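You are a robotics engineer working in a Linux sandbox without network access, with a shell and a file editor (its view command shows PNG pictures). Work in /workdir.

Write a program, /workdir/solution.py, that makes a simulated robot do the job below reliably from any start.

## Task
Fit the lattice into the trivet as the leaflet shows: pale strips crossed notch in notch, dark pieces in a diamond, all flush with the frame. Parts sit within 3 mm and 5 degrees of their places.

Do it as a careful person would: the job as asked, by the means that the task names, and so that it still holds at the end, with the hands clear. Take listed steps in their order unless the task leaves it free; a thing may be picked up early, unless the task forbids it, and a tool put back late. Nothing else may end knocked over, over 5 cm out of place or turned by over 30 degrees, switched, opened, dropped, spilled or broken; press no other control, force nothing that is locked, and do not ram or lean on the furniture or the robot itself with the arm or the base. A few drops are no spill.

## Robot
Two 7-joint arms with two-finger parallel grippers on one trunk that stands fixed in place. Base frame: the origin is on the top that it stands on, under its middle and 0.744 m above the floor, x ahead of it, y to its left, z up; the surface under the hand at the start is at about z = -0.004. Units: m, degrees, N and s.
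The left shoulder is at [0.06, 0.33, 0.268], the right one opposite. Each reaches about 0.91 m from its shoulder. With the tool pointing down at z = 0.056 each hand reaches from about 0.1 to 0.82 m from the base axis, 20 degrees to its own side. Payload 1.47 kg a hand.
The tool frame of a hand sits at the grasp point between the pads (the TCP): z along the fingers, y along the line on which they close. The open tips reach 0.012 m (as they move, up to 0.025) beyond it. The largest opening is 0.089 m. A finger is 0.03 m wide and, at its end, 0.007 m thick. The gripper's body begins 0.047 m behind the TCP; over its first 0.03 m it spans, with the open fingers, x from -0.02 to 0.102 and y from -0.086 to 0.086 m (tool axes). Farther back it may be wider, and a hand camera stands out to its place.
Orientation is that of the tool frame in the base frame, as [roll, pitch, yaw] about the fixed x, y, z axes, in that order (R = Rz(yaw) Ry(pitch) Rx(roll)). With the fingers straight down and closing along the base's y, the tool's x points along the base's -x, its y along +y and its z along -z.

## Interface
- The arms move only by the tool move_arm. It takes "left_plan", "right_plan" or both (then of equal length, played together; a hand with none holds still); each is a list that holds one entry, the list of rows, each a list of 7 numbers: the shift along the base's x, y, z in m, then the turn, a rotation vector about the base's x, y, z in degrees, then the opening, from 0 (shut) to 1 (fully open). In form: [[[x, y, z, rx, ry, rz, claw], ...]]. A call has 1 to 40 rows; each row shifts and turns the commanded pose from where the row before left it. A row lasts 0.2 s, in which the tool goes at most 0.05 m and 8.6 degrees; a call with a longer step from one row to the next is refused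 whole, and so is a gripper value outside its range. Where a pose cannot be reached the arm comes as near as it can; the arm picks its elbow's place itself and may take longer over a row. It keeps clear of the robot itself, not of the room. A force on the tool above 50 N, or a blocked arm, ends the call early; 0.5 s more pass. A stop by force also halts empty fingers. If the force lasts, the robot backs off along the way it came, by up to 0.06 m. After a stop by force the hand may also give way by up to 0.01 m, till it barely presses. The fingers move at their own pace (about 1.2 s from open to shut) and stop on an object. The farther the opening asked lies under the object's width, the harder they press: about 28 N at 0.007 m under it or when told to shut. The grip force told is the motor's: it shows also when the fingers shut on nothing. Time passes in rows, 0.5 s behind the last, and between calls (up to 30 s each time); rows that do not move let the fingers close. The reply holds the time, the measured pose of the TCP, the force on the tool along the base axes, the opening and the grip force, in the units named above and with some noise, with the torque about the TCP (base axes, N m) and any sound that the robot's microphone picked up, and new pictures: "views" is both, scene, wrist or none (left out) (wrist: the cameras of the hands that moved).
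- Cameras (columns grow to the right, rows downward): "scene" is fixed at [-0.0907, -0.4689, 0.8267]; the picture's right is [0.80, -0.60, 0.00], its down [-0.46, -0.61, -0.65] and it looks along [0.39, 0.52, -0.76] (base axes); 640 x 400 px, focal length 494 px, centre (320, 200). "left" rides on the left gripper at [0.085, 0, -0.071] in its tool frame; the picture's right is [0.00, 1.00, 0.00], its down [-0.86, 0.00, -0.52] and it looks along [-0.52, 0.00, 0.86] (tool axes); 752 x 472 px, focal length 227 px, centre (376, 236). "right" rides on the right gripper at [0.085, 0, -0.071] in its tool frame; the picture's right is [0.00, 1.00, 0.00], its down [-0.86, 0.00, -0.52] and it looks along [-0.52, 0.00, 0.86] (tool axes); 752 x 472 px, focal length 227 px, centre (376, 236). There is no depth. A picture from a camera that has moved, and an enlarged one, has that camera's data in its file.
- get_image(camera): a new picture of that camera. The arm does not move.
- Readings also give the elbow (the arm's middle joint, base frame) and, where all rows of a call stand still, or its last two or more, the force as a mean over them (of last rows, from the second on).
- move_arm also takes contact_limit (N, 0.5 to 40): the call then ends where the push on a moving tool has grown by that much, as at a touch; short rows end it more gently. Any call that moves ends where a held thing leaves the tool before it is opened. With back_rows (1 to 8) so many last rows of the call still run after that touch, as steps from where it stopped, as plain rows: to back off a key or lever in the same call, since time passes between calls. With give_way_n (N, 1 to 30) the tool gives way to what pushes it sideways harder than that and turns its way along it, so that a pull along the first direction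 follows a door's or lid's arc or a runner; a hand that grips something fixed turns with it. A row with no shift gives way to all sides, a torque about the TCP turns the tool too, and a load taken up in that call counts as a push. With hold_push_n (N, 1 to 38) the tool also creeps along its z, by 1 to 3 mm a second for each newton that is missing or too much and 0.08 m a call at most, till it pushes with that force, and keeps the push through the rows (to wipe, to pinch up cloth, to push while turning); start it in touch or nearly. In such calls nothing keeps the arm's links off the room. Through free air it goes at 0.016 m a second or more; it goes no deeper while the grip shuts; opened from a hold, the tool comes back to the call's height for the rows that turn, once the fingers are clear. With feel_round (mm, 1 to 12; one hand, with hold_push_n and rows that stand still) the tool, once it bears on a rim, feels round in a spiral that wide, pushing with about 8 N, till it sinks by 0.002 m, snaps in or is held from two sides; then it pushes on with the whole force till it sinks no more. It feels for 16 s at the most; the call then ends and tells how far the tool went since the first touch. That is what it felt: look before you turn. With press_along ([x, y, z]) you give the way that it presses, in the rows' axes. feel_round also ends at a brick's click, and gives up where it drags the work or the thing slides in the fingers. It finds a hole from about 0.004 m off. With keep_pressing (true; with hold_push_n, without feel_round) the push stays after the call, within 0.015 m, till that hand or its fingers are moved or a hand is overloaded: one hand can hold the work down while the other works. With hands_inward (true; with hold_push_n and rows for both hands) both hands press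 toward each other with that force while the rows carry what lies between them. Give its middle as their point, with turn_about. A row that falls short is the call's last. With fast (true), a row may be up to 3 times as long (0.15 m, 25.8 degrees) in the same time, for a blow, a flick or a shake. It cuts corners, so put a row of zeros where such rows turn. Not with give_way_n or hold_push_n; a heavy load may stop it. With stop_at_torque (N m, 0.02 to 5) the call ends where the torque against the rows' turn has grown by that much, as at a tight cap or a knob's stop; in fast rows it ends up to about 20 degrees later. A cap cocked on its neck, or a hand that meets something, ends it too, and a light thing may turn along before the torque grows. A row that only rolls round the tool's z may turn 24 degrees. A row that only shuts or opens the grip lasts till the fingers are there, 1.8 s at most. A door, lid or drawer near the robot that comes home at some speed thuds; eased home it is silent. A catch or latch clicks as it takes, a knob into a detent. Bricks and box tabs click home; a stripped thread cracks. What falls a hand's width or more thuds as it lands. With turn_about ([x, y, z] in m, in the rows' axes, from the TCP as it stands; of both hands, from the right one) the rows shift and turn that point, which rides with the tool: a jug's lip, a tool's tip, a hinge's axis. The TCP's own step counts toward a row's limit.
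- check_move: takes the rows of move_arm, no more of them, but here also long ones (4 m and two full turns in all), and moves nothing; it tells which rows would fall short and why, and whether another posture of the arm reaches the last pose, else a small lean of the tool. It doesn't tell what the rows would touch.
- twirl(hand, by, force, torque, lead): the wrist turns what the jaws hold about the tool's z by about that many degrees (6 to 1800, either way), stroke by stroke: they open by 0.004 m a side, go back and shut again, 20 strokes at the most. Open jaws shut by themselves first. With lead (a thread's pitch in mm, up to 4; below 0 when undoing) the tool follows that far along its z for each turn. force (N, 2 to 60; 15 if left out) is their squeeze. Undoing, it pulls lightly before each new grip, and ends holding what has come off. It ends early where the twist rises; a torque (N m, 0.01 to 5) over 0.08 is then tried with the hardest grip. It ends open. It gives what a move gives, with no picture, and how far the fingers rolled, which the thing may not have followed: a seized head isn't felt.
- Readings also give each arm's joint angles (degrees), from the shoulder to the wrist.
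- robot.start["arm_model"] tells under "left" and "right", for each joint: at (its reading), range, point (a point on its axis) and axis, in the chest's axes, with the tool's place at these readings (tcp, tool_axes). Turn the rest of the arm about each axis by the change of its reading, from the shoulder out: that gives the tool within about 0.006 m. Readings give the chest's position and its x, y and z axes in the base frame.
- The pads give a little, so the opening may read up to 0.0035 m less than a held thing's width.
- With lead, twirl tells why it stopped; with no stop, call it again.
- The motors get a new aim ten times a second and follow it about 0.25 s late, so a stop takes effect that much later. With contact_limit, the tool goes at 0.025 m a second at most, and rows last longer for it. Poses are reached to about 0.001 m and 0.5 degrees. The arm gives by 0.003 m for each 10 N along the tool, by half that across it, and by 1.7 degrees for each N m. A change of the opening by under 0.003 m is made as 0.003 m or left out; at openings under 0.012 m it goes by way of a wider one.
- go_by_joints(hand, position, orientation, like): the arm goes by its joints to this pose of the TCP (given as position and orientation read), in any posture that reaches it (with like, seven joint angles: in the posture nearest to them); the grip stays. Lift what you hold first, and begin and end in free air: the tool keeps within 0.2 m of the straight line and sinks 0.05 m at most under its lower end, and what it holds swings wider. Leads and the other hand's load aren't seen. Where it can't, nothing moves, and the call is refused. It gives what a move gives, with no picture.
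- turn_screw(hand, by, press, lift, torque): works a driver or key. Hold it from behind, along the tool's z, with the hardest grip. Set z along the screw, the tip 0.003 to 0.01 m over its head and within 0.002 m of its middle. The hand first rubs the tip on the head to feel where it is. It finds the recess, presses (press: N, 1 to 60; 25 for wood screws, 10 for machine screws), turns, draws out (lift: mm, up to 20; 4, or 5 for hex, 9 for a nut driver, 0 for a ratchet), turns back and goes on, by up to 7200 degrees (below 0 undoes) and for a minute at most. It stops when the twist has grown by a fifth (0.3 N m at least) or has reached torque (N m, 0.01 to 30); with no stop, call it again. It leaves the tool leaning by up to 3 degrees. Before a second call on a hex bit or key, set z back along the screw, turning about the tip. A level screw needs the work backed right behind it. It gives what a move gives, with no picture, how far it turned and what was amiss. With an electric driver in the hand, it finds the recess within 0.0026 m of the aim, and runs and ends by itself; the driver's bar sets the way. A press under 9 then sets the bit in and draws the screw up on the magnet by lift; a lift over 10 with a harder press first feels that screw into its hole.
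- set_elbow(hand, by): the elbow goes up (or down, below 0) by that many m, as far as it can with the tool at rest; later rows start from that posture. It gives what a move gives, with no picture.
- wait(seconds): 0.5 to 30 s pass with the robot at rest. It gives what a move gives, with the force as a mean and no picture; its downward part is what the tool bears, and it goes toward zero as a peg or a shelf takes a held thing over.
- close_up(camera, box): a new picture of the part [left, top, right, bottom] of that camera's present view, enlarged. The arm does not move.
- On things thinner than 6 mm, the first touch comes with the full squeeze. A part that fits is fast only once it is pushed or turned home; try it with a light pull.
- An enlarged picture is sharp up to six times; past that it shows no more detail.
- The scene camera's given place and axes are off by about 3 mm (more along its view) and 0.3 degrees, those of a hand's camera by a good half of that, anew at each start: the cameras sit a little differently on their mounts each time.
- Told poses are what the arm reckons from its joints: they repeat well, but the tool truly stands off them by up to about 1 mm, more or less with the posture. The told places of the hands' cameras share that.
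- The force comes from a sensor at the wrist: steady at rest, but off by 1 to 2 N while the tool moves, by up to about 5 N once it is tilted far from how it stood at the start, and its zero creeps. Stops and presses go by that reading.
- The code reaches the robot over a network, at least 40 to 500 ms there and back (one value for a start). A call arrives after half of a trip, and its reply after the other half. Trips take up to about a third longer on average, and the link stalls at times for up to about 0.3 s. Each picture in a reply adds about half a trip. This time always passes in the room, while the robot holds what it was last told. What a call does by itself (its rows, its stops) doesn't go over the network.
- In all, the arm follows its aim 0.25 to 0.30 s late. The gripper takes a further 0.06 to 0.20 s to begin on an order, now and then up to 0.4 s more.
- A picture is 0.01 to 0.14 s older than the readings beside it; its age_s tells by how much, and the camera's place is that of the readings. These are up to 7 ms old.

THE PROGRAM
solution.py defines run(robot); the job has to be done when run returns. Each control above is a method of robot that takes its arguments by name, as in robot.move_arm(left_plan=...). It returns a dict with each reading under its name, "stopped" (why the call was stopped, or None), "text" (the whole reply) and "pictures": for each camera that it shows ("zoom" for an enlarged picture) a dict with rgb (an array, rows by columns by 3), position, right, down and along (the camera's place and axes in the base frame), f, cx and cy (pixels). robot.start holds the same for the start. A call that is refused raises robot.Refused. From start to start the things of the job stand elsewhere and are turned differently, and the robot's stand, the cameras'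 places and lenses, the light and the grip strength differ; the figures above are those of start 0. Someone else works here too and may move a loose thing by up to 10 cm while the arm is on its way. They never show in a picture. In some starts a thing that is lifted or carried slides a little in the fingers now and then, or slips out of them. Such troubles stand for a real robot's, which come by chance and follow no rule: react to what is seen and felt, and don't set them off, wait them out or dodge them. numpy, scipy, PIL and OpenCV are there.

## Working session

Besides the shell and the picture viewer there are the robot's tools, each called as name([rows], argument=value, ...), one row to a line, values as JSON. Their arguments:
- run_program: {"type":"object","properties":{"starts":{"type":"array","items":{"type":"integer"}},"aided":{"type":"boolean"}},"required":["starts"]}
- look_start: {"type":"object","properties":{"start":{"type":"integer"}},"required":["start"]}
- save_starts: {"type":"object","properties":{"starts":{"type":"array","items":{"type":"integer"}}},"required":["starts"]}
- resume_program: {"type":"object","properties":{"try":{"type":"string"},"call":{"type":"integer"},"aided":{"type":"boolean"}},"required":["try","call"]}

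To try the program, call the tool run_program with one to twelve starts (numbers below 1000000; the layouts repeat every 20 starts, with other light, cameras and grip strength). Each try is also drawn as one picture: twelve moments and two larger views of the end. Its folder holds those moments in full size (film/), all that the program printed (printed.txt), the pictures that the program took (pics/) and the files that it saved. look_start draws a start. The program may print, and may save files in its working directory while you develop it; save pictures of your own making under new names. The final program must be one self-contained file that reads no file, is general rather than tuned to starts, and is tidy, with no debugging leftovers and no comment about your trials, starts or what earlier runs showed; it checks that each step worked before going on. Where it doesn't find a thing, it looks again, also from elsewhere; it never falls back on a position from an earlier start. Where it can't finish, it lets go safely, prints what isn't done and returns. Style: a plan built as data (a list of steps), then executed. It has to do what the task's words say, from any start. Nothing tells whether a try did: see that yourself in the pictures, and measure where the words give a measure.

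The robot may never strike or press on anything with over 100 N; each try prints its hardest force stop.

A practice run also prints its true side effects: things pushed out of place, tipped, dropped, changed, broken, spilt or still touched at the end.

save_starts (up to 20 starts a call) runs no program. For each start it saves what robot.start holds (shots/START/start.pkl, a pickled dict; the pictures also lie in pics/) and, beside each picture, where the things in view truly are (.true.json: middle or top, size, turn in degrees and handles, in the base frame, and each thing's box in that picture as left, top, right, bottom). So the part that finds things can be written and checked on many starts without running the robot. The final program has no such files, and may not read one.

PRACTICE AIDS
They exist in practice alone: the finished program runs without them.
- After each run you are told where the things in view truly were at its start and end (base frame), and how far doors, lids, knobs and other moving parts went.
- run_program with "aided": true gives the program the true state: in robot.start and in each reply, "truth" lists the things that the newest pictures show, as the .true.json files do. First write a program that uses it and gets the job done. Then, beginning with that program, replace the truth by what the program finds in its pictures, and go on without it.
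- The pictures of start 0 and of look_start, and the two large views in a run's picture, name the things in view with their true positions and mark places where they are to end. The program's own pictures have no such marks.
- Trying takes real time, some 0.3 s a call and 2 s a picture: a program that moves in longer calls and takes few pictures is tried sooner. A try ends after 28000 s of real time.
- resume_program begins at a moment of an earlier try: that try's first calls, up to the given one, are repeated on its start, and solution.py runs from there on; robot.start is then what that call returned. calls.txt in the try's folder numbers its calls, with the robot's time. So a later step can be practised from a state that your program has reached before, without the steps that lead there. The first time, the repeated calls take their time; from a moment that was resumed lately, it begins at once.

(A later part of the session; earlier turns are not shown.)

View /tmp/m.png

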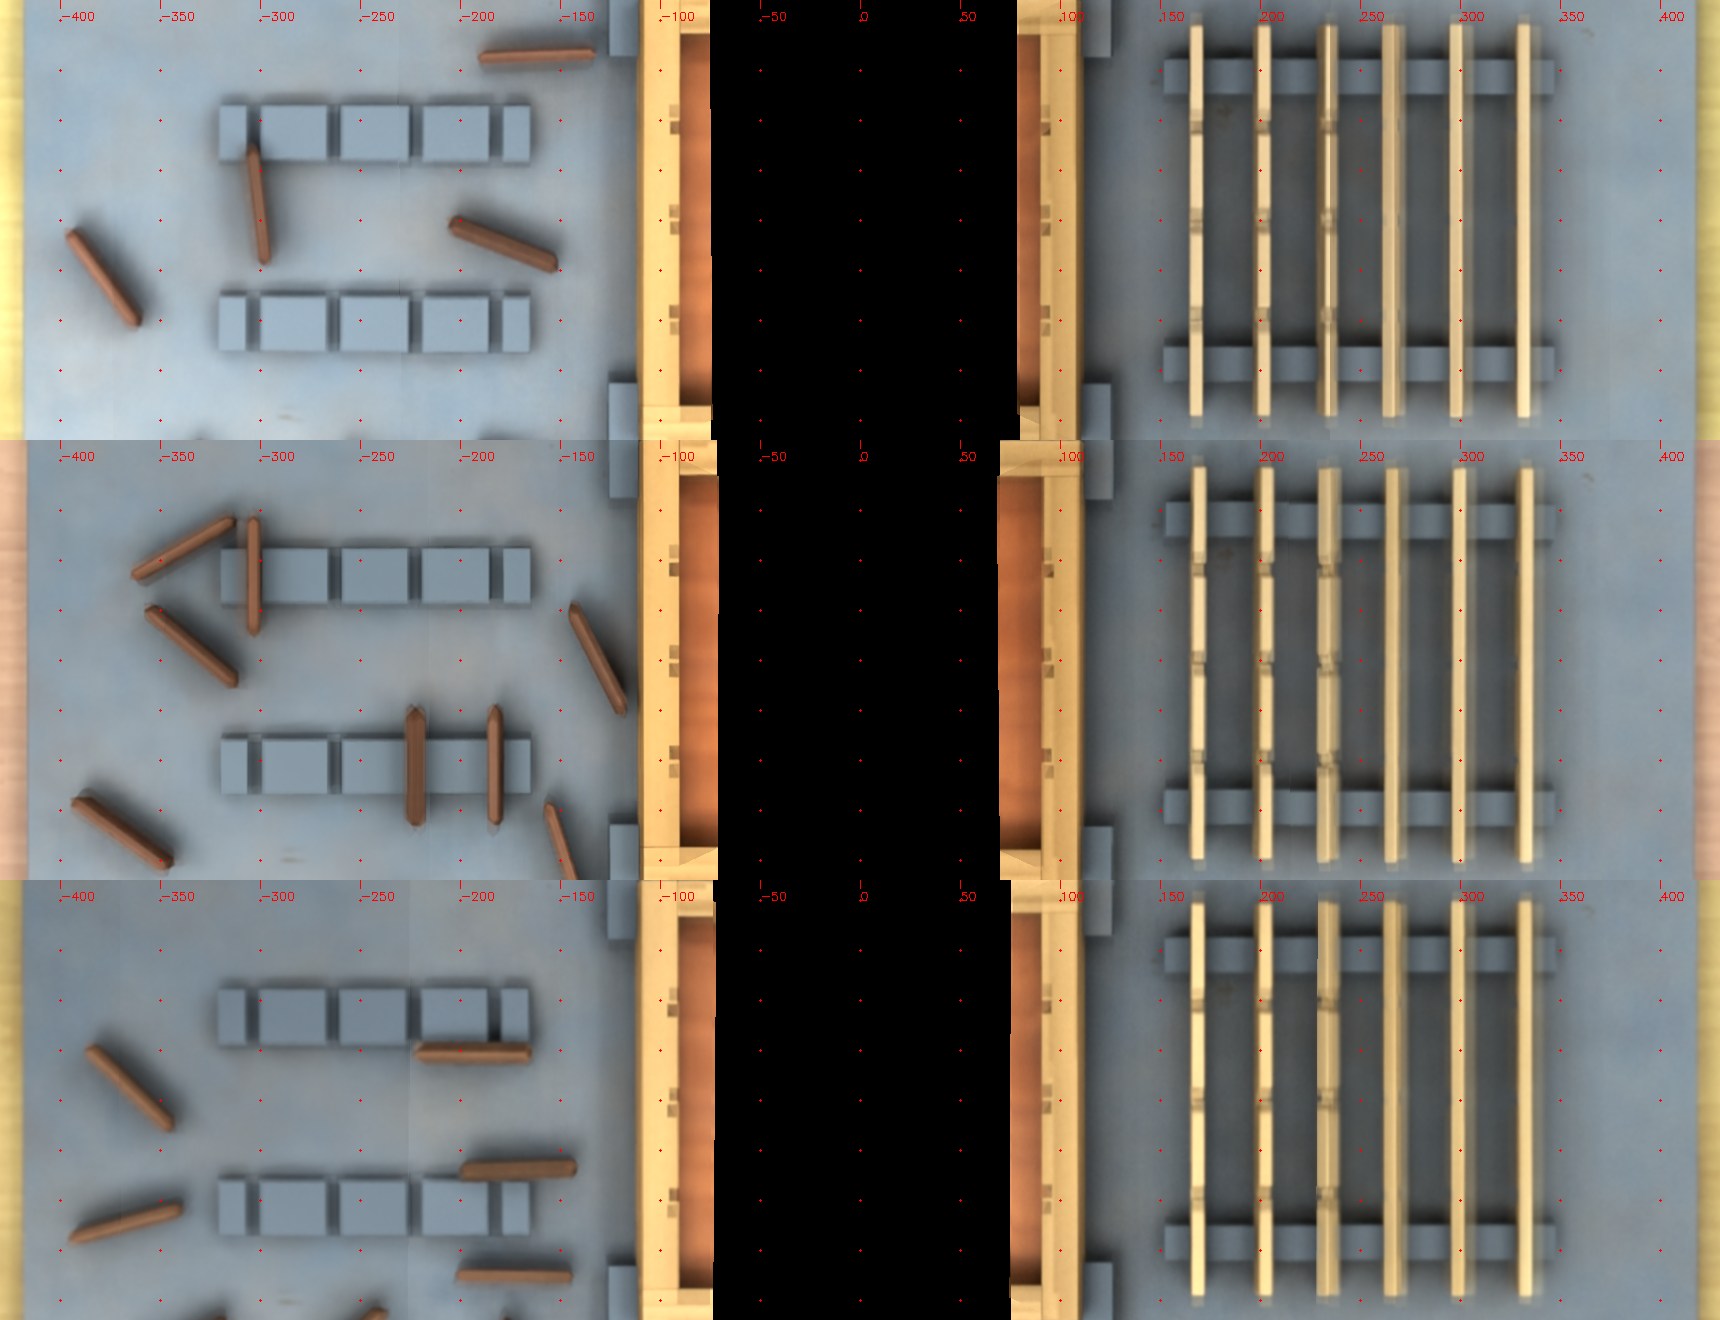

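```bash
cd /workdir && wc -l src/* && cat src/a_head.py src/b_geometry.py
```

```text
   53 src/a_head.py
  220 src/b_geometry.py
  195 src/c_vision.py
  193 src/c_world.py
  126 src/c_xstray.py
  163 src/d_hand.py
  475 src/e_job.py
   61 src/zdev.py
 1486 total
"""Fits the lattice into the trivet.

Each hand first calibrates its camera on the frame. A part is then found by fitting its
model to pictures, gripped, measured in the fingers, lined up with the frame as the same
camera sees it, and lowered under a force limit. The parts go in in the leaflet's order.
"""

import functools
import itertools
import math
from dataclasses import dataclass

import cv2
import numpy as np
from scipy.ndimage import gaussian_filter
from scipy.spatial import ConvexHull
from scipy.spatial.transform import Rotation

MM = 0.001

# The kit's proportions in mm. Its actual size is measured on the frame.
PITCH = 48.0
THICK = 6.0
HEIGHT = 19.3
STRIP_LENGTH = 195.2
PIECE_LENGTH = 59.0
NOTCH = 6.7
SLOT = (4.75, 6.4)
FRAME_OUTER = 110.35
FRAME_INNER = 93.15
FRAME_HEIGHT = 24.0
BLOCK_HEIGHT = 11.0
BOARD_HALF = (163.0, 421.0)

# The gripper, in m and tool axes.
MAX_OPENING = 0.089
TIP = 0.0246
FINGER_HALF_WIDTH = 0.015
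FINGER_THICK = 0.0066
KNUCKLE_THICK = 0.015
KNUCKLE_ABOVE_TIP = 0.008
CAMERA_AXES = np.array([[0, -0.8558, -0.5173], [1, 0, 0], [0, -0.5173, 0.8558]])
SHOULDER = (0.06, 0.33)
INNER_REACH = 0.205
WRIST_TO_TIP = 0.27

UP = np.array([0.0, 0.0, 1.0])
DOWNWARD = np.diag([-1.0, 1.0, -1.0])


class Failed(Exception):
    """A step did not work out."""


# ---------------------------------------------------------------- poses and shapes

def turn(vector):
    """The rotation matrix of a rotation vector in degrees."""
    return Rotation.from_rotvec(vector, degrees=True).as_matrix()


def turn_of(matrix):
    return Rotation.from_matrix(matrix).as_rotvec(degrees=True)


def pose(axes=np.eye(3), origin=(0, 0, 0)):
    result = np.eye(4)
    result[:3, :3] = axes
    result[:3, 3] = origin
    return result


def shift(x=0.0, y=0.0, z=0.0):
    return pose(origin=(x, y, z))


def spin(x=0.0, y=0.0, z=0.0):
    return pose(turn([x, y, z]))


def nudge(step):
    """The pose of three shifts in mm and three turns in degrees."""
    return pose(turn(step[3:6]), np.asarray(step[:3]) * MM)


def step_of(transform):
    return np.concatenate([transform[:3, 3] / MM, turn_of(transform[:3, :3])])


def carry(transform, points):
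    return np.asarray(points) @ transform[:3, :3].T + transform[:3, 3]


def between(a, b):
    """Pose b in the axes of pose a."""
    return np.linalg.inv(a) @ b


def heading(transform):
    return math.degrees(math.atan2(transform[1, 0], transform[0, 0]))


def lean_and_yaw(axes):
    """Splits a tool's turn from pointing down into a yaw and then a lean."""
    back = -axes[:, 2]
    axis = np.cross(UP, back)
    size = np.linalg.norm(axis)
    lean = axis * math.degrees(math.atan2(size, back[2])) / max(size, 1e-9)
    return lean, heading(turn(-lean) @ axes @ DOWNWARD)


def pointing_down(origin, yaw):
    return pose(turn(UP * yaw) @ DOWNWARD, origin)


def about(point, vector):
    """A turn by a rotation vector about a point."""
    return shift(*point) @ spin(*vector) @ shift(*-np.asarray(point))


def in_jaws(held):
    """A part's pose in the tool's axes once the jaws have squared and centred it."""
    across = held[:3, np.abs(held[1, :3]).argmax()]
    across = across * np.sign(across[1])
    squared = about((0, 0, TIP - 0.004), np.degrees(np.cross(across, [0, 1, 0]))) @ held
    return shift(y=-squared[1, 3]) @ squared


def box(xs, ys, zs):
    return np.array(list(itertools.product(xs, ys, zs)), float)


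def edge_samples(a, b):
    """Points along an edge, more densely on a short one."""
    count = math.ceil(2 * math.sqrt(np.linalg.norm(b - a) / MM))
    return a + np.outer((np.arange(count) + 0.5) / count, b - a)


def planes_of(lump):
    return np.unique(ConvexHull(lump).equations.round(7), axis=0)


class Solid:
    """A union of convex lumps, with points on its edges and the faces that meet there."""

    def __init__(self, lumps):
        self.lumps = lumps
        hulls = [ConvexHull(lump) for lump in lumps]
        self.planes = [planes_of(lump) for lump in lumps]
        rows = []
        for index, hull in enumerate(hulls):
            for face, neighbours in enumerate(hull.neighbors):
                for other in neighbours[neighbours > face]:
                    normals = hull.equations[[face, other], :3]
                    if normals[0] @ normals[1] > 0.999:
                        continue
                    a, b = hull.points[np.intersect1d(hull.simplices[face], hull.simplices[other])]
                    along = (b - a) / np.linalg.norm(b - a)
                    rows += [(p, along, *normals) for p in edge_samples(a, b) if not self.holds(p, index)]
        self.points, self.along, self.face_a, self.face_b = np.array(rows).transpose(1, 0, 2)

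    def holds(self, point, but):
        return any((planes[:, :3] @ point + planes[:, 3]).max() < 1e-5
                   for index, planes in enumerate(self.planes) if index != but)

    def hides(self, points, eye):
        """Which of the points lie behind the solid, seen from the eye."""
        hidden = np.zeros(len(points), bool)
        for planes in self.planes:
            start = points @ planes[:, :3].T + planes[:, 3] + 0.1 * MM
            rate = (eye - points) @ planes[:, :3].T
            cut = -start / np.where(np.abs(rate) < 1e-12, 1e-12, rate)
            enters = np.where(rate < 0, cut, 0).max(1)
            leaves = np.where(rate >= 0, cut, 1).min(1)
            hidden |= enters < leaves
        return hidden

    def edges(self, eye, outline_only):
        """The visible edge points, the edges' directions, and the way out of the solid."""
        sight = eye - self.points
        front_a = (sight * self.face_a).sum(1) > 0
        front_b = (sight * self.face_b).sum(1) > 0
        keep = front_a ^ front_b if outline_only else front_a | front_b
        points, along, sight = self.points[keep], self.along[keep], sight[keep]
        outward = np.cross(along, sight)
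        outward *= np.sign((outward * (self.face_a + self.face_b)[keep]).sum(1, keepdims=True))
        outward /= np.linalg.norm(outward, axis=1, keepdims=True) + 1e-12
        keep = ~self.hides(points + outward * 0.3 * MM - sight if outline_only else points, eye)
        return points[keep], along[keep], outward[keep]


class Rim:
    """The outline of the frame's top face, with its slots."""

    def __init__(self, unit):
        depth, width = SLOT
        path = [(FRAME_INNER, FRAME_INNER)]
        for middle in (PITCH, 0, -PITCH):
            path += [(FRAME_INNER, middle + width / 2), (FRAME_INNER + depth, middle + width / 2),
                     (FRAME_INNER + depth, middle - width / 2), (FRAME_INNER, middle - width / 2)]
        path.append((FRAME_INNER, -FRAME_INNER))
        sides = [((FRAME_OUTER, -FRAME_OUTER), (FRAME_OUTER, FRAME_OUTER)), *zip(path, path[1:])]
        rows = []
        for quarter, side in itertools.product(range(4), sides):
            a, b = (turn(UP * 90 * quarter) @ [*end, 0] * unit for end in side)
            along = (b - a) / np.linalg.norm(b - a)
            rows += [(p, along, np.cross(along, UP)) for p in edge_samples(a, b)]
        self.samples = tuple(np.array(rows).transpose(1, 0, 2))

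    def edges(self, eye, outline_only):
        return self.samples


def chamfered_bar(x0, x1, z0, z1, end=1.0, side=0.6, rise=1.0):
    half = THICK / 2
    return np.vstack([box((x0, x1), (-half, half), (z0 + rise, z1 - rise)),
                      box((x0 + end, x1 - end), (side - half, half - side), (z0, z1))])


def strip_solid(unit):
    """A strip along x with its notches toward +z."""
    cuts = [middle + sign * NOTCH / 2 for middle in (-PITCH, 0, PITCH) for sign in (-1, 1)]
    ends = [-STRIP_LENGTH / 2, *cuts, STRIP_LENGTH / 2]
    teeth = [chamfered_bar(a, b, -HEIGHT / 2, HEIGHT / 2) for a, b in zip(ends[::2], ends[1::2])]
    bridges = [chamfered_bar(a - 2, b + 2, -HEIGHT / 2, 0) for a, b in zip(cuts[::2], cuts[1::2])]
    return Solid([lump * unit for lump in teeth + bridges])


def piece_solid(unit, inset=1.0, rise=1.6):
    """A pointed piece along x, standing on edge."""
    corners = []
    for less, z in ((0, HEIGHT / 2 - rise), (inset, HEIGHT / 2)):
        tip, half = PIECE_LENGTH / 2 - less * math.sqrt(2), THICK / 2 - less
        corners += [box((-tip, tip), (0,), (-z, z)), box((half - tip, tip - half), (-half, half), (-z, z))]
    return Solid([np.vstack(corners) * unit])


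def frame_points(unit):
    """Points on top of the frame's walls and of the blocks that hold its corners."""
    wall = box(np.linspace(FRAME_INNER, FRAME_OUTER, 5), np.linspace(-FRAME_OUTER, FRAME_OUTER, 60), (0,))
    corner = np.linspace(FRAME_OUTER - 32, FRAME_OUTER + 18, 12)
    block = box(corner, corner, (BLOCK_HEIGHT - FRAME_HEIGHT,))
    side = np.vstack([wall, block[block.max(1) > FRAME_OUTER]]) * unit
    return np.vstack([side @ turn(UP * 90 * quarter) for quarter in range(4)])


def gripper_lumps(opening):
    """Rough convex lumps of the gripper in tool axes."""
    half, xs = opening / 2, (-FINGER_HALF_WIDTH, FINGER_HALF_WIDTH)
    lumps = [box((-0.02, 0.021), (-0.086, 0.086), (-0.06, -0.046))]
    for side in (-1, 1):
        lumps += [box(xs, (side * half, side * (half + FINGER_THICK)), (-0.02, TIP)),
                  box(xs, (side * half, side * (half + KNUCKLE_THICK)), (-0.02, TIP - KNUCKLE_ABOVE_TIP)),
                  np.vstack([box(xs, (side * half, side * (half + 0.021)), (-0.008,)),
                             box(xs, (side * half, side * 0.065), (-0.047,))])]
    return lumps


def fingertips(opening):
    across = (opening + FINGER_THICK) / 2
    return box(np.linspace(-FINGER_HALF_WIDTH, FINGER_HALF_WIDTH, 5), (-across, across), (TIP,))


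@functools.cache
def gripper_planes(opening):
    return [planes_of(lump) for lump in gripper_lumps(opening)]


def clearance(tool, opening, points):
    """About how far the nearest of the points stays from the gripper."""
    local = carry(np.linalg.inv(tool), points)
    local = local[np.abs(local).max(1) < 0.1]
    return min((local @ planes[:, :3].T + planes[:, 3]).max(1).min(initial=1.0) for planes in gripper_planes(opening))
```

```bash
cd /workdir && cat src/e_job.py
```

```text
# ---------------------------------------------------------------- the job

LOOK_OPENING = 0.014
NARROW_OPENING = 0.012
FLUSH = 0.0012
ENTRY_SHIFTS = ((-0.2, 0), (-0.6, 0.7), (-0.6, -0.7), (0.6, 0))
TRAVEL_HEIGHT = 0.065
HANDOVER_GAP = 0.034
HANDOVER_OFFSET = 0.006
SURVEY = ((0.07, 0.0), (-0.07, 0.0), (-0.09, 0.15), (0.09, 0.15), (0.07, 0.30), (-0.07, 0.30))
ROUND_VIEWS = ((-0.10, -0.07, 90), (0.07, -0.10, 180), (0.07, 0.10, 180), (-0.03, 0.10, 225))
OVERLOOKS = ((0.33, 0.0, 0.28), (0.27, 0.08, 0.36), (0.40, -0.08, 0.36))


@dataclass(eq=False)
class Step:
    """One part to be fitted, with its seat in the frame (mm of the kit's proportions, degrees)."""
    name: str
    kind: str
    x: float
    y: float
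    yaw: float
    notches: int = 0


def make_plan():
    """The leaflet's steps: lower strips, upper strips, then the diamond's left and right half."""
    lines = (PITCH, 0, -PITCH)
    plan = [Step(f"lower strip {n}", "strip", x, 0, 90, notches=1) for n, x in enumerate(lines, 1)]
    plan += [Step(f"upper strip {n}", "strip", 0, -y, 0, notches=-1) for n, y in enumerate(lines, 1)]
    near, far = PITCH / 2, (PITCH + THICK / 2 + FRAME_INNER) / 2
    cells = ((far, near), (near, far), (-near, far), (-far, near))
    for half, side in (("left", 1), ("right", -1)):
        plan += [Step(f"{half} piece {n}", "piece", x, side * y, -45 * side * np.sign(x))
                 for n, (x, y) in enumerate(cells, 1)]
    return plan


@dataclass
class Grip:
    """A tool pose in a part's axes, the opening with which the fingers come down, and how short they may stop."""
    tool: np.ndarray
    opening: float
    spare: float
    cost: float


class Job:
    def __init__(self, robot):
        self.robot = robot
        self.left, self.right = Hand(robot, "left"), Hand(robot, "right")
        self.busy = self.left
        self.kit = None
        self.parts = []
        self.bumps = []
        self.done = []

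    def other(self, hand):
        return self.right if hand is self.left else self.left

    def park(self, hand):
        if not hand.parked:
            if not hand.load:
                hand.opening = LOOK_OPENING
            hand.go(pointing_down((0.33, hand.sign * 0.42, 0.28), hand.sign * 90))
            hand.parked = True

    def find_frame(self, hand):
        """Finds the frame from high up, and sizes it with a second picture from nearer by."""
        rim = Rim(MM)
        for x, y, z in OVERLOOKS:
            hand.go(pointing_down((x, hand.sign * y, z), 0))
            views = [hand.view((376, 150), 1.4)]
            guess = spot_frame(views[0])

            def place(step, view):
                return between(view.camera, guess @ nudge(step)) @ pose(np.eye(3) * (1 + step[6] / 100))

            fit = align(views, rim, place, [20, 20, 0, 0, 0, 5, 8], (10, 6, 4, 2, 1.5), BRIGHTER)
            if fit.support < 0.5:
                continue
            hand.go(pointing_down(carry(guess @ nudge(fit.step), (0, 0, 0.17)), 0))
            views.append(hand.view((376, 150), 1.4))
            fit = align(views, rim, place, [20, 20, 20, 0, 0, 5, 8], (8, 5, 3, 2, 1.5), BRIGHTER, start=fit.step)
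            print('find', fit.step.round(2), round(fit.support, 2))
            if fit.support > 0.5:
                return guess @ nudge(fit.step), MM * (1 + fit.step[6] / 100), views
        raise Failed("the frame was not found")

    def calibrate(self, hand):
        """Finds the frame, its size and the camera's true place on the hand."""
        guess, unit, views = self.find_frame(hand)
        for yaw in (0, 90, 180):
            hand.go(guess @ pointing_down((0, 0, 0.08), hand.sign * yaw))
            views.append(hand.view((376, 190), 1.2))

        def mount(step):
            return shift(*step[7:9] * MM) @ pose(turn(step[9:]) @ CAMERA_AXES, hand.told_camera)

        def place(step, view):
            size = pose(np.eye(3) * (1 + step[6] / 100))
            return between(view.tool @ mount(step), guess @ nudge(step)) @ size

        spread = [10, 10, 10, 0, 0, 2, 3, 3, 3, 0.3, 0.3, 0.3]
        fit = align(views, Rim(unit), place, spread, (5, 3, 2, 1, 0.7), BRIGHTER)
        print('cal', fit.step.round(2), round(fit.support, 2))
        if fit.support < 0.6:
            raise Failed("the frame is not seen clearly")
        unit *= 1 + fit.step[6] / 100
        self.kit = Kit((unit + self.kit.unit) / 2 if self.kit else unit)
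        frame = guess @ nudge(fit.step)
        spot = frame @ pointing_down(np.array([-FRAME_OUTER - FRAME_INNER, PITCH, 0]) / 2 * unit, hand.sign * 90)
        hand.opening = 0.0
        hand.go(shift(z=TIP + 0.014) @ spot)
        if hand.feel(shift(z=TIP - 0.010) @ spot, 3):
            raise Failed("the frame's rim was not felt")
        rise = hand.measured[2, 3] - TIP - frame[2, 3]
        hand.frame, hand.mount = shift(z=rise) @ frame, shift(z=-rise) @ mount(fit.step)
        colour = board_colour(self.kit, hand.frame, views)
        hand.gains = hand.gains * BOARD_TINT * colour[1] / colour
        print('rise', hand.gains.round(2), rise, unit, hand.frame[:3, 3], heading(hand.frame))
        hand.opening = LOOK_OPENING
        hand.go(shift(z=TIP + 0.08) @ spot)

    def clear_of_leaflet(self, tool):
        """How far the hand stays from the leaflet, which leans back behind the board."""
        corners = carry(tool, np.vstack([box((-0.03, 0.03), (-0.07, 0.07), (-0.047, -0.15)),
                                         box((0.105,), (-0.03, 0.03), (-0.05, -0.12))]))
        limit = BOARD_HALF[0] * self.kit.unit + 0.02 + 0.48 * (corners[:, 2] - self.kit.board)
        return (limit - corners[:, 0])[np.abs(corners[:, 1]) < 0.25].min(initial=1.0)

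    def travel(self, hand, goal):
        """Goes to a pose in the frame's axes, above the parts, and turns only well clear of the leaflet."""
        start, end = between(hand.frame, hand.aim), goal.copy()
        stops = []
        for stop in (start, end):
            stop[2, 3] = max(stop[2, 3], TRAVEL_HEIGHT)
            back = stop.copy()
            if abs(hand.yaw_change(hand.frame @ goal)) > 10:
                back[0, 3] = min(back[0, 3], 0.075)
            stops.append((stop, back))
        for stop in (*stops[0], *stops[1][::-1], goal):
            if np.abs(step_of(between(hand.aim, hand.frame @ stop))).max() > 1:
                hand.go(hand.frame @ stop)

    def survey(self, hand):
        """Looks over the hand's half of the board and notes the loose parts there."""
        self.park(self.other(hand))
        hand.opening = LOOK_OPENING
        views = []
        for x, y in SURVEY:
            self.travel(hand, pointing_down((x, hand.sign * (y + 0.085), 0.21), hand.sign * 90))
            views.append(hand.view((376, 128), 1.85))
        found = parts_on_board(self.kit, hand.frame, views, (0, hand.sign * 0.195), (0.18, 0.245))
        print('survey', ' '.join('%s(%d,%d,%d|%d|%.2f)' % (p.kind[0], *p.place[:3, 3] * 1e3, round(p.place[2, 2]), p.support) for p in found))
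        self.parts = found + [part for part in self.parts if hand.sign * part.place[1, 3] < -0.05]

    def look_round(self, hand, middle, half):
        """Pictures of a square of the board from four sides."""
        views = []
        for x, y, yaw in ROUND_VIEWS:
            eye = pointing_down((middle[0] + x, middle[1] + hand.sign * y, 0.28), hand.sign * yaw)
            self.travel(hand, eye @ shift(*-hand.told_camera))
            views.append(hand.view_of(carry(hand.frame @ shift(*middle), box((-half, half), (-half, half), (0,)))))
        return views

    def obstacles(self, but=None):
        others = [carry(part.place, self.kit.solid[part.kind].points) for part in self.parts if part is not but]
        seated = [carry(self.seat(step), self.kit.solid[step.kind].points) for step in self.done]
        return np.vstack([self.kit.walls, *others, *seated, *self.bumps])

    def seat(self, step):
        place = shift(step.x * self.kit.unit, step.y * self.kit.unit, -self.kit.half_height) @ spin(z=step.yaw)
        return place @ spin(x=180) if step.notches < 0 else place

    def grips(self, hand, part, step):
        """The ways to take a part from above: by its faces if it stands, else by its edges near an end."""
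        kit = self.kit
        level = shift(*part.place[:3, 3]) @ spin(z=heading(part.place))
        if part.upright:
            mid_cell = PITCH / 2 * kit.unit / MM
            offsets = {0: {0: 0, 7: 2, -7: 3, 14: 5, -14: 7}, 1: {0: 0, 12: 1, 24: 2, 36: 5},
                       -1: {mid_cell: 0, 0: 6}}[step.notches]
            depths = {8: 0, 6.5: 2} if part.kind == "piece" else {9.5: 0, 8: 1, 6.5: 3}
            openings = {LOOK_OPENING: 0, NARROW_OPENING: 1}
            leans = {0: 0, -14: 3, 14: 3}
            top = kit.half_height
        else:
            reach = HANDOVER_GAP - HANDOVER_OFFSET if part.kind == "piece" else HANDOVER_GAP + 0.008
            offsets = {-reach / MM: 0, reach / MM: 1}
            depths = {THICK - 0.5: 0}
            openings = {2 * kit.half_height + 0.008: 0, 2 * kit.half_height + 0.004: 1}
            leans = {0: 0}
            top = kit.half_thick
        for yaw, offset, depth, opening, lean in itertools.product((0, 180), offsets, depths, openings, leans):
            tool = level @ pointing_down((0, 0, top - depth * MM), yaw) @ spin(x=lean) @ shift(offset * MM, 0, -TIP)
            tool[2, 3] += between(level, part.place)[2, 0] * between(level, tool)[0, 3] * 0.7
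            tool = between(hand.frame, hand.within_reach(hand.frame @ tool))
            cost = offsets[offset] + depths[depth] + openings[opening] + leans[lean]
            yield Grip(between(level, tool), opening, max(depth - 6.5, 1.5) * MM, cost)

    def grip_pose(self, part, grip):
        return shift(*part.place[:3, 3]) @ spin(z=heading(part.place)) @ grip.tool

    def best_grip(self, hand, part, step):
        """The grip that keeps best clear of everything."""
        obstacles, grips = self.obstacles(but=part), list(self.grips(hand, part, step))
        for grip in grips:
            tool = self.grip_pose(part, grip)
            grip.cost += 4 * max(0, 2.5 - clearance(tool, grip.opening, obstacles) / MM)
            grip.cost += max(0, 10 - self.clear_of_leaflet(tool) / MM) / 2 + hand.strain(hand.frame @ tool)
            if part.upright:
                grip.cost += 200 * (part.place[2, 2] * step.notches < 0)
            else:
                grip.cost += 20 + 50 * (self.offered_edge(hand, between(tool, part.place)) * step.notches < 0)
        return min(grips, key=lambda grip: grip.cost)

    def sight(self, hand, part, grip):
        """Hovers over a part and measures its place anew."""
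        hand.opening = grip.opening
        views = []
        for height in (0.075,) if part.upright else (0.075, 0.035):
            self.travel(hand, shift(z=height) @ self.grip_pose(part, grip))
            views.append(hand.view_of(carry(hand.frame @ part.place, self.kit.solid[part.kind].points), margin=25))
        seen = outline_fit(self.kit, hand.frame, views, part, (6, 4, 3, 2, 1.5))
        print('sight', step_of(between(part.place, seen.place)).round(1), round(seen.support, 2), 'cost', round(grip.cost, 1))
        if seen.support < 0.7:
            raise Failed("the part is no longer where it was")
        part.place = seen.place

    def close_on(self, hand, kind, place, width):
        """Shuts the fingers on a part at a place in the frame's axes."""
        hand.set_opening(0.0)
        print('grip', hand.width, hand.reading('contact_force'))
        if not -0.002 < hand.width - width < 0.0015:
            hand.set_opening(max(width, hand.width) + 0.008)
            raise Failed("the fingers did not close on the part")
        hand.load = Part(kind, in_jaws(between(hand.measured, hand.frame @ place)))

    def pick(self, hand, part, grip):
        self.sight(hand, part, grip)
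        tool = hand.frame @ self.grip_pose(part, grip)
        hand.go(tool @ shift(z=-0.02))
        if not hand.feel(tool if part.upright else tool @ shift(z=2 * MM), 3, pace=0.003):
            short = hand.measured[2, 3] - tool[2, 3]
            print('pick touched', round(short * 1e3, 1))
            if short > grip.spare:
                self.bumps.append(carry(between(hand.frame, hand.measured), fingertips(grip.opening)))
                raise Failed("the fingers met something on the way down")
            hand.glide(shift(z=1.1 * MM) @ hand.aim)
        self.close_on(hand, part.kind, part.place, 2 * (self.kit.half_thick if part.upright else self.kit.half_height))
        self.parts.remove(part)
        hand.go(shift(z=0.03) @ hand.aim, pace=0.01)
        self.inspect(hand)

    def inspect(self, hand):
        """Measures how the part sits in the fingers."""
        part = hand.load
        view = hand.view_of(carry(hand.measured @ part.place, self.kit.solid[part.kind].points), margin=20)
        part.place = held_pose(self.kit, view, part.kind, part.place)

    def offered_edge(self, giver, held):
        """Which edge of a part that is held flat will face the other hand: +1 for the notched one."""
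        return giver.sign * np.sign(held[1, 2])

    def hand_over(self, giver):
        """Passes a part that is held by its edges to the other hand, which takes it by its faces."""
        taker, kit, kind, held = self.other(giver), self.kit, giver.load.kind, giver.load.place
        spot = shift(0, giver.sign * 0.22, 0.05)
        self.travel(giver, spot @ pointing_down((0, 0, TIP), 180))
        giver.go(giver.frame @ spot @ spin(x=-45 * giver.sign) @ pointing_down((0, 0, 0), 180) @ shift(*-held[:3, 3]))
        place = between(giver.frame, giver.measured) @ held
        edge = spin(x=90 - 90 * self.offered_edge(giver, held))
        aside = np.sign(np.linalg.inv(held)[0, 3]) * -HANDOVER_OFFSET * (kind == "piece")
        grips = [edge @ pointing_down((aside, 0, kit.half_height - 0.009 + TIP), yaw) for yaw in (0, 180)]
        tool = taker.frame @ max((place @ grip for grip in grips), key=lambda tool: tool[0, 0])
        taker.opening = 0.02
        self.travel(taker, spot @ pointing_down((0, taker.sign * 0.17, 0.11), 180))
        taker.go(tool @ shift(z=-0.06))
        taker.go(tool @ shift(z=-0.02))
        if not taker.feel(tool, 4, pace=0.004):
            raise Failed("the hands met")
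        self.close_on(taker, kind, place, 2 * kit.half_thick)
        giver.let_go(2 * kit.half_height + 0.012)
        giver.go(giver.aim @ shift(z=-0.06), pace=0.02)
        self.park(giver)
        taker.go(taker.frame @ spot @ pointing_down((0.03, 0, 0.01), 180))
        self.inspect(taker)

    def measure_frame(self, hand, view):
        frame, fit = locate([view], self.kit.rim, hand.frame, [2, 2, 0.5, 0.05, 0.05, 1], (4, 3, 2, 1, 0.7), BRIGHTER)
        print('frame', fit.step.round(2), round(fit.support, 2))
        if fit.support < 0.45:
            raise Failed("the frame is not where it was")
        return frame

    def best_way_round(self, hand, place):
        """The place for the held part, turned end for end or upside down as suits the hand."""
        def cost(candidate):
            tool = candidate @ np.linalg.inv(hand.load.place)
            return hand.strain(hand.frame @ tool) + max(0, 10 - self.clear_of_leaflet(tool) / MM) + 1000 * tool[2, 2]

        return min((place @ spin(z=yaw) @ spin(x=roll) for yaw in (0, 180) for roll in (0, 90, 180, 270)), key=cost)

    def level_on_rim(self, hand, seat):
        """Rests a strip on the rim beside its slots, which levels it in the fingers and tells its height."""
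        on_rim = hand.frame @ shift(z=2 * self.kit.half_height) @ seat @ shift(y=0.010)
        tool = on_rim @ np.linalg.inv(hand.load.place)
        hand.go(shift(z=0.010) @ tool)
        if hand.feel(shift(z=-0.010) @ tool, 10):
            raise Failed("the strip did not meet the rim")
        early = hand.measured[2, 3] - tool[2, 3]
        print('level', round(early * 1e3, 1))
        hand.load.place = between(shift(z=early) @ tool, on_rim)
        hand.go(shift(z=0.008) @ hand.aim)

    def room_to_lower(self, tool):
        """How deep the part can go before the fingers meet the frame or the lattice."""
        if clearance(tool, NARROW_OPENING, self.obstacles()) > 2 * MM:
            return 2 * self.kit.half_height
        tips = carry(tool, box((-FINGER_HALF_WIDTH, FINGER_HALF_WIDTH), (0,), (TIP,)))
        return 2 * self.kit.half_height + tips[:, 2].min() - 1.5 * MM

    def lower(self, hand, step, tool, depth):
        """Lowers the held part by that depth toward where the tool would have it seated; returns whether it went.

        A strip would tip in the fingers rather than press, so it is wiggled past each mouth
        that it has to enter: the slots in the rim, and the notches of the strips below.
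        """
        entry = shift(z=2 * self.kit.half_height) @ tool
        goal = shift(z=-depth) @ entry
        hand.go(shift(z=0.005) @ entry)
        if step.kind == "strip":
            hand.go(entry)
        elif hand.feel(goal, 5):
            return True
        hand.wiggle_down(3 * MM)
        notch = self.kit.half_height - MM / 2
        if step.notches < 0 and depth > notch + 3 * MM and hand.feel(shift(z=-notch) @ entry, 10):
            hand.wiggle_down(3 * MM)
        free = hand.feel(goal, 10)
        print('lowered', free, hand.reading('contact_force'), round((hand.measured[2, 3] - goal[2, 3]) * 1e3, 1))
        return hand.measured[2, 3] - goal[2, 3] < 2 * MM

    def insert(self, hand, step):
        """Lines the held part up with its seat, lowers it in, lets go and sees to it that it is flush."""
        seat = self.best_way_round(hand, self.seat(step))
        hover = shift(z=2 * self.kit.half_height + 0.012) @ seat @ np.linalg.inv(hand.load.place)
        self.travel(hand, hover)
        for x, y in ENTRY_SHIFTS:
            if step.kind == "strip":
                self.level_on_rim(hand, seat)
                hand.go(hand.frame @ hover)
            frame = self.measure_frame(hand, hand.view((376, 200), 1.3))
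            tool = seat @ np.linalg.inv(hand.load.place)
            if self.lower(hand, step, frame @ tool @ shift(x * MM, y * MM), self.room_to_lower(tool)):
                break
            print('NOTE blocked')
            hand.go(frame @ hover, pace=0.01)
        else:
            raise Failed("the part does not go into its seat")
        proud = between(frame, hand.measured)[2, 3] - tool[2, 3]
        hand.let_go(NARROW_OPENING)
        hand.go(pose(hand.aim[:3, :3], [*hand.aim[:2, 3], frame[2, 3] + TIP + 0.02]), pace=0.01)
        print('proud', round(proud * 1e3, 1))
        if proud > FLUSH / 2:
            self.press(hand, step, frame, seat)

    def press(self, hand, step, frame, seat):
        """Presses a part home with the shut fingers and feels whether it is flush."""
        axis = heading(seat)
        yaw = min((axis, axis + 180), key=lambda yaw: abs(hand.yaw_change(frame @ pointing_down(seat[:3, 3], yaw))))
        hand.opening = 0.0
        for force in (8, 16, 28):
            heights = []
            for along in (0, -1.5, 1.5) if step.kind == "strip" else (0,):
                x, y, _ = carry(seat, (along * PITCH * self.kit.unit, 0, 0))
                spot = frame @ pointing_down((x, y, TIP), yaw)
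                hand.go(shift(z=0.02) @ spot)
                hand.feel(shift(z=-0.008 - force / 2000) @ spot, force)
                heights.append(hand.measured[2, 3] - spot[2, 3])
                hand.go(shift(z=0.02) @ spot)
            print('pressed', (np.array(heights) * 1e3).round(1))
            if min(heights) < -2 * FLUSH:
                break
            if max(heights[-2:]) < FLUSH:
                return
        raise Failed("the part is not flush in its seat")

    def put_down(self, hand, lean=0):
        """Sets the held part down on a free spot of the board; with a lean, it comes to lie on its face."""
        kit, kind, obstacles = self.kit, hand.load.kind, self.obstacles()

        def room(spot):
            spine = kit.spine(Part(kind, spot))[::5]
            return min(np.linalg.norm(obstacles[:, None, :2] - spine[:, :2], axis=2).min(), 0.04)

        spots = [shift(0.132 * kit.unit / MM, side * y, kit.board) @ spin(z=90)
                 for side in (hand.sign, -hand.sign) for y in (0.24, 0.30, 0.18)]
        place = self.best_way_round(hand, max(spots, key=room))
        tool = place @ spin(x=lean) @ np.linalg.inv(hand.load.place)
        self.travel(hand, shift(z=0.06) @ tool)
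        hand.feel(hand.frame @ shift(z=-0.005) @ tool, 8)
        hand.glide(shift(z=1.1 * MM) @ hand.aim)
        hand.let_go(hand.width + 0.007)
        hand.go(hand.aim @ shift(z=-0.04), pace=0.01)

    def withdraw(self):
        """Draws both hands back along their fingers and puts down what they hold."""
        for hand in (self.left, self.right):
            if not hand.parked:
                hand.glide(hand.aim @ shift(z=-0.04), pace=0.01)
        for hand in (self.left, self.right):
            if hand.load:
                self.park(self.other(hand))
                self.put_down(hand)

    def nearer_hand(self, part):
        return self.left if part.place[1, 3] > 0 else self.right

    def look_again(self, count):
        """Looks for the loose parts till that many are known."""
        for hand in (self.busy, self.other(self.busy)):
            self.survey(hand)
            if len(self.parts) >= count:
                return
        print('NOTE missing part')

    def attempt(self, step):
        choices = [part for part in self.parts if part.kind == step.kind]
        if not choices:
            raise Failed("no part for it is in sight")
        part, grip = min(((part, self.best_grip(self.nearer_hand(part), part, step)) for part in choices),
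                         key=lambda pair: pair[1].cost + 5 * np.linalg.norm(pair[0].place[:2, 3]))
        hand = self.busy = self.nearer_hand(part)
        self.park(self.other(hand))
        self.pick(hand, part, grip)
        if not part.upright:
            self.hand_over(hand)
            hand = self.busy = self.other(hand)
        if step.notches * hand.load.place[2, 2] > 0:
            self.put_down(hand, lean=30)
            raise Failed("the strip had to be turned over first")
        self.insert(hand, step)
        self.done.append(step)

    def fit(self, step):
        for _ in range(5):
            try:
                return self.attempt(step)
            except Failed as trouble:
                print('TROUBLE', trouble)
                self.withdraw()
                self.look_again(14 - len(self.done))
        raise Failed("gave up")


def run(robot):
    job = Job(robot)
    job.park(job.left)
    job.park(job.right)
    for hand in (job.right, job.left):
        job.park(job.other(hand))
        job.calibrate(hand)
        job.survey(hand)
    for step in make_plan():
        print('=====', step.name)
        try:
            job.fit(step)
        except Failed as trouble:
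            print("not done:", step.name, trouble)
            break
    job.park(job.right)
    job.park(job.left)
```

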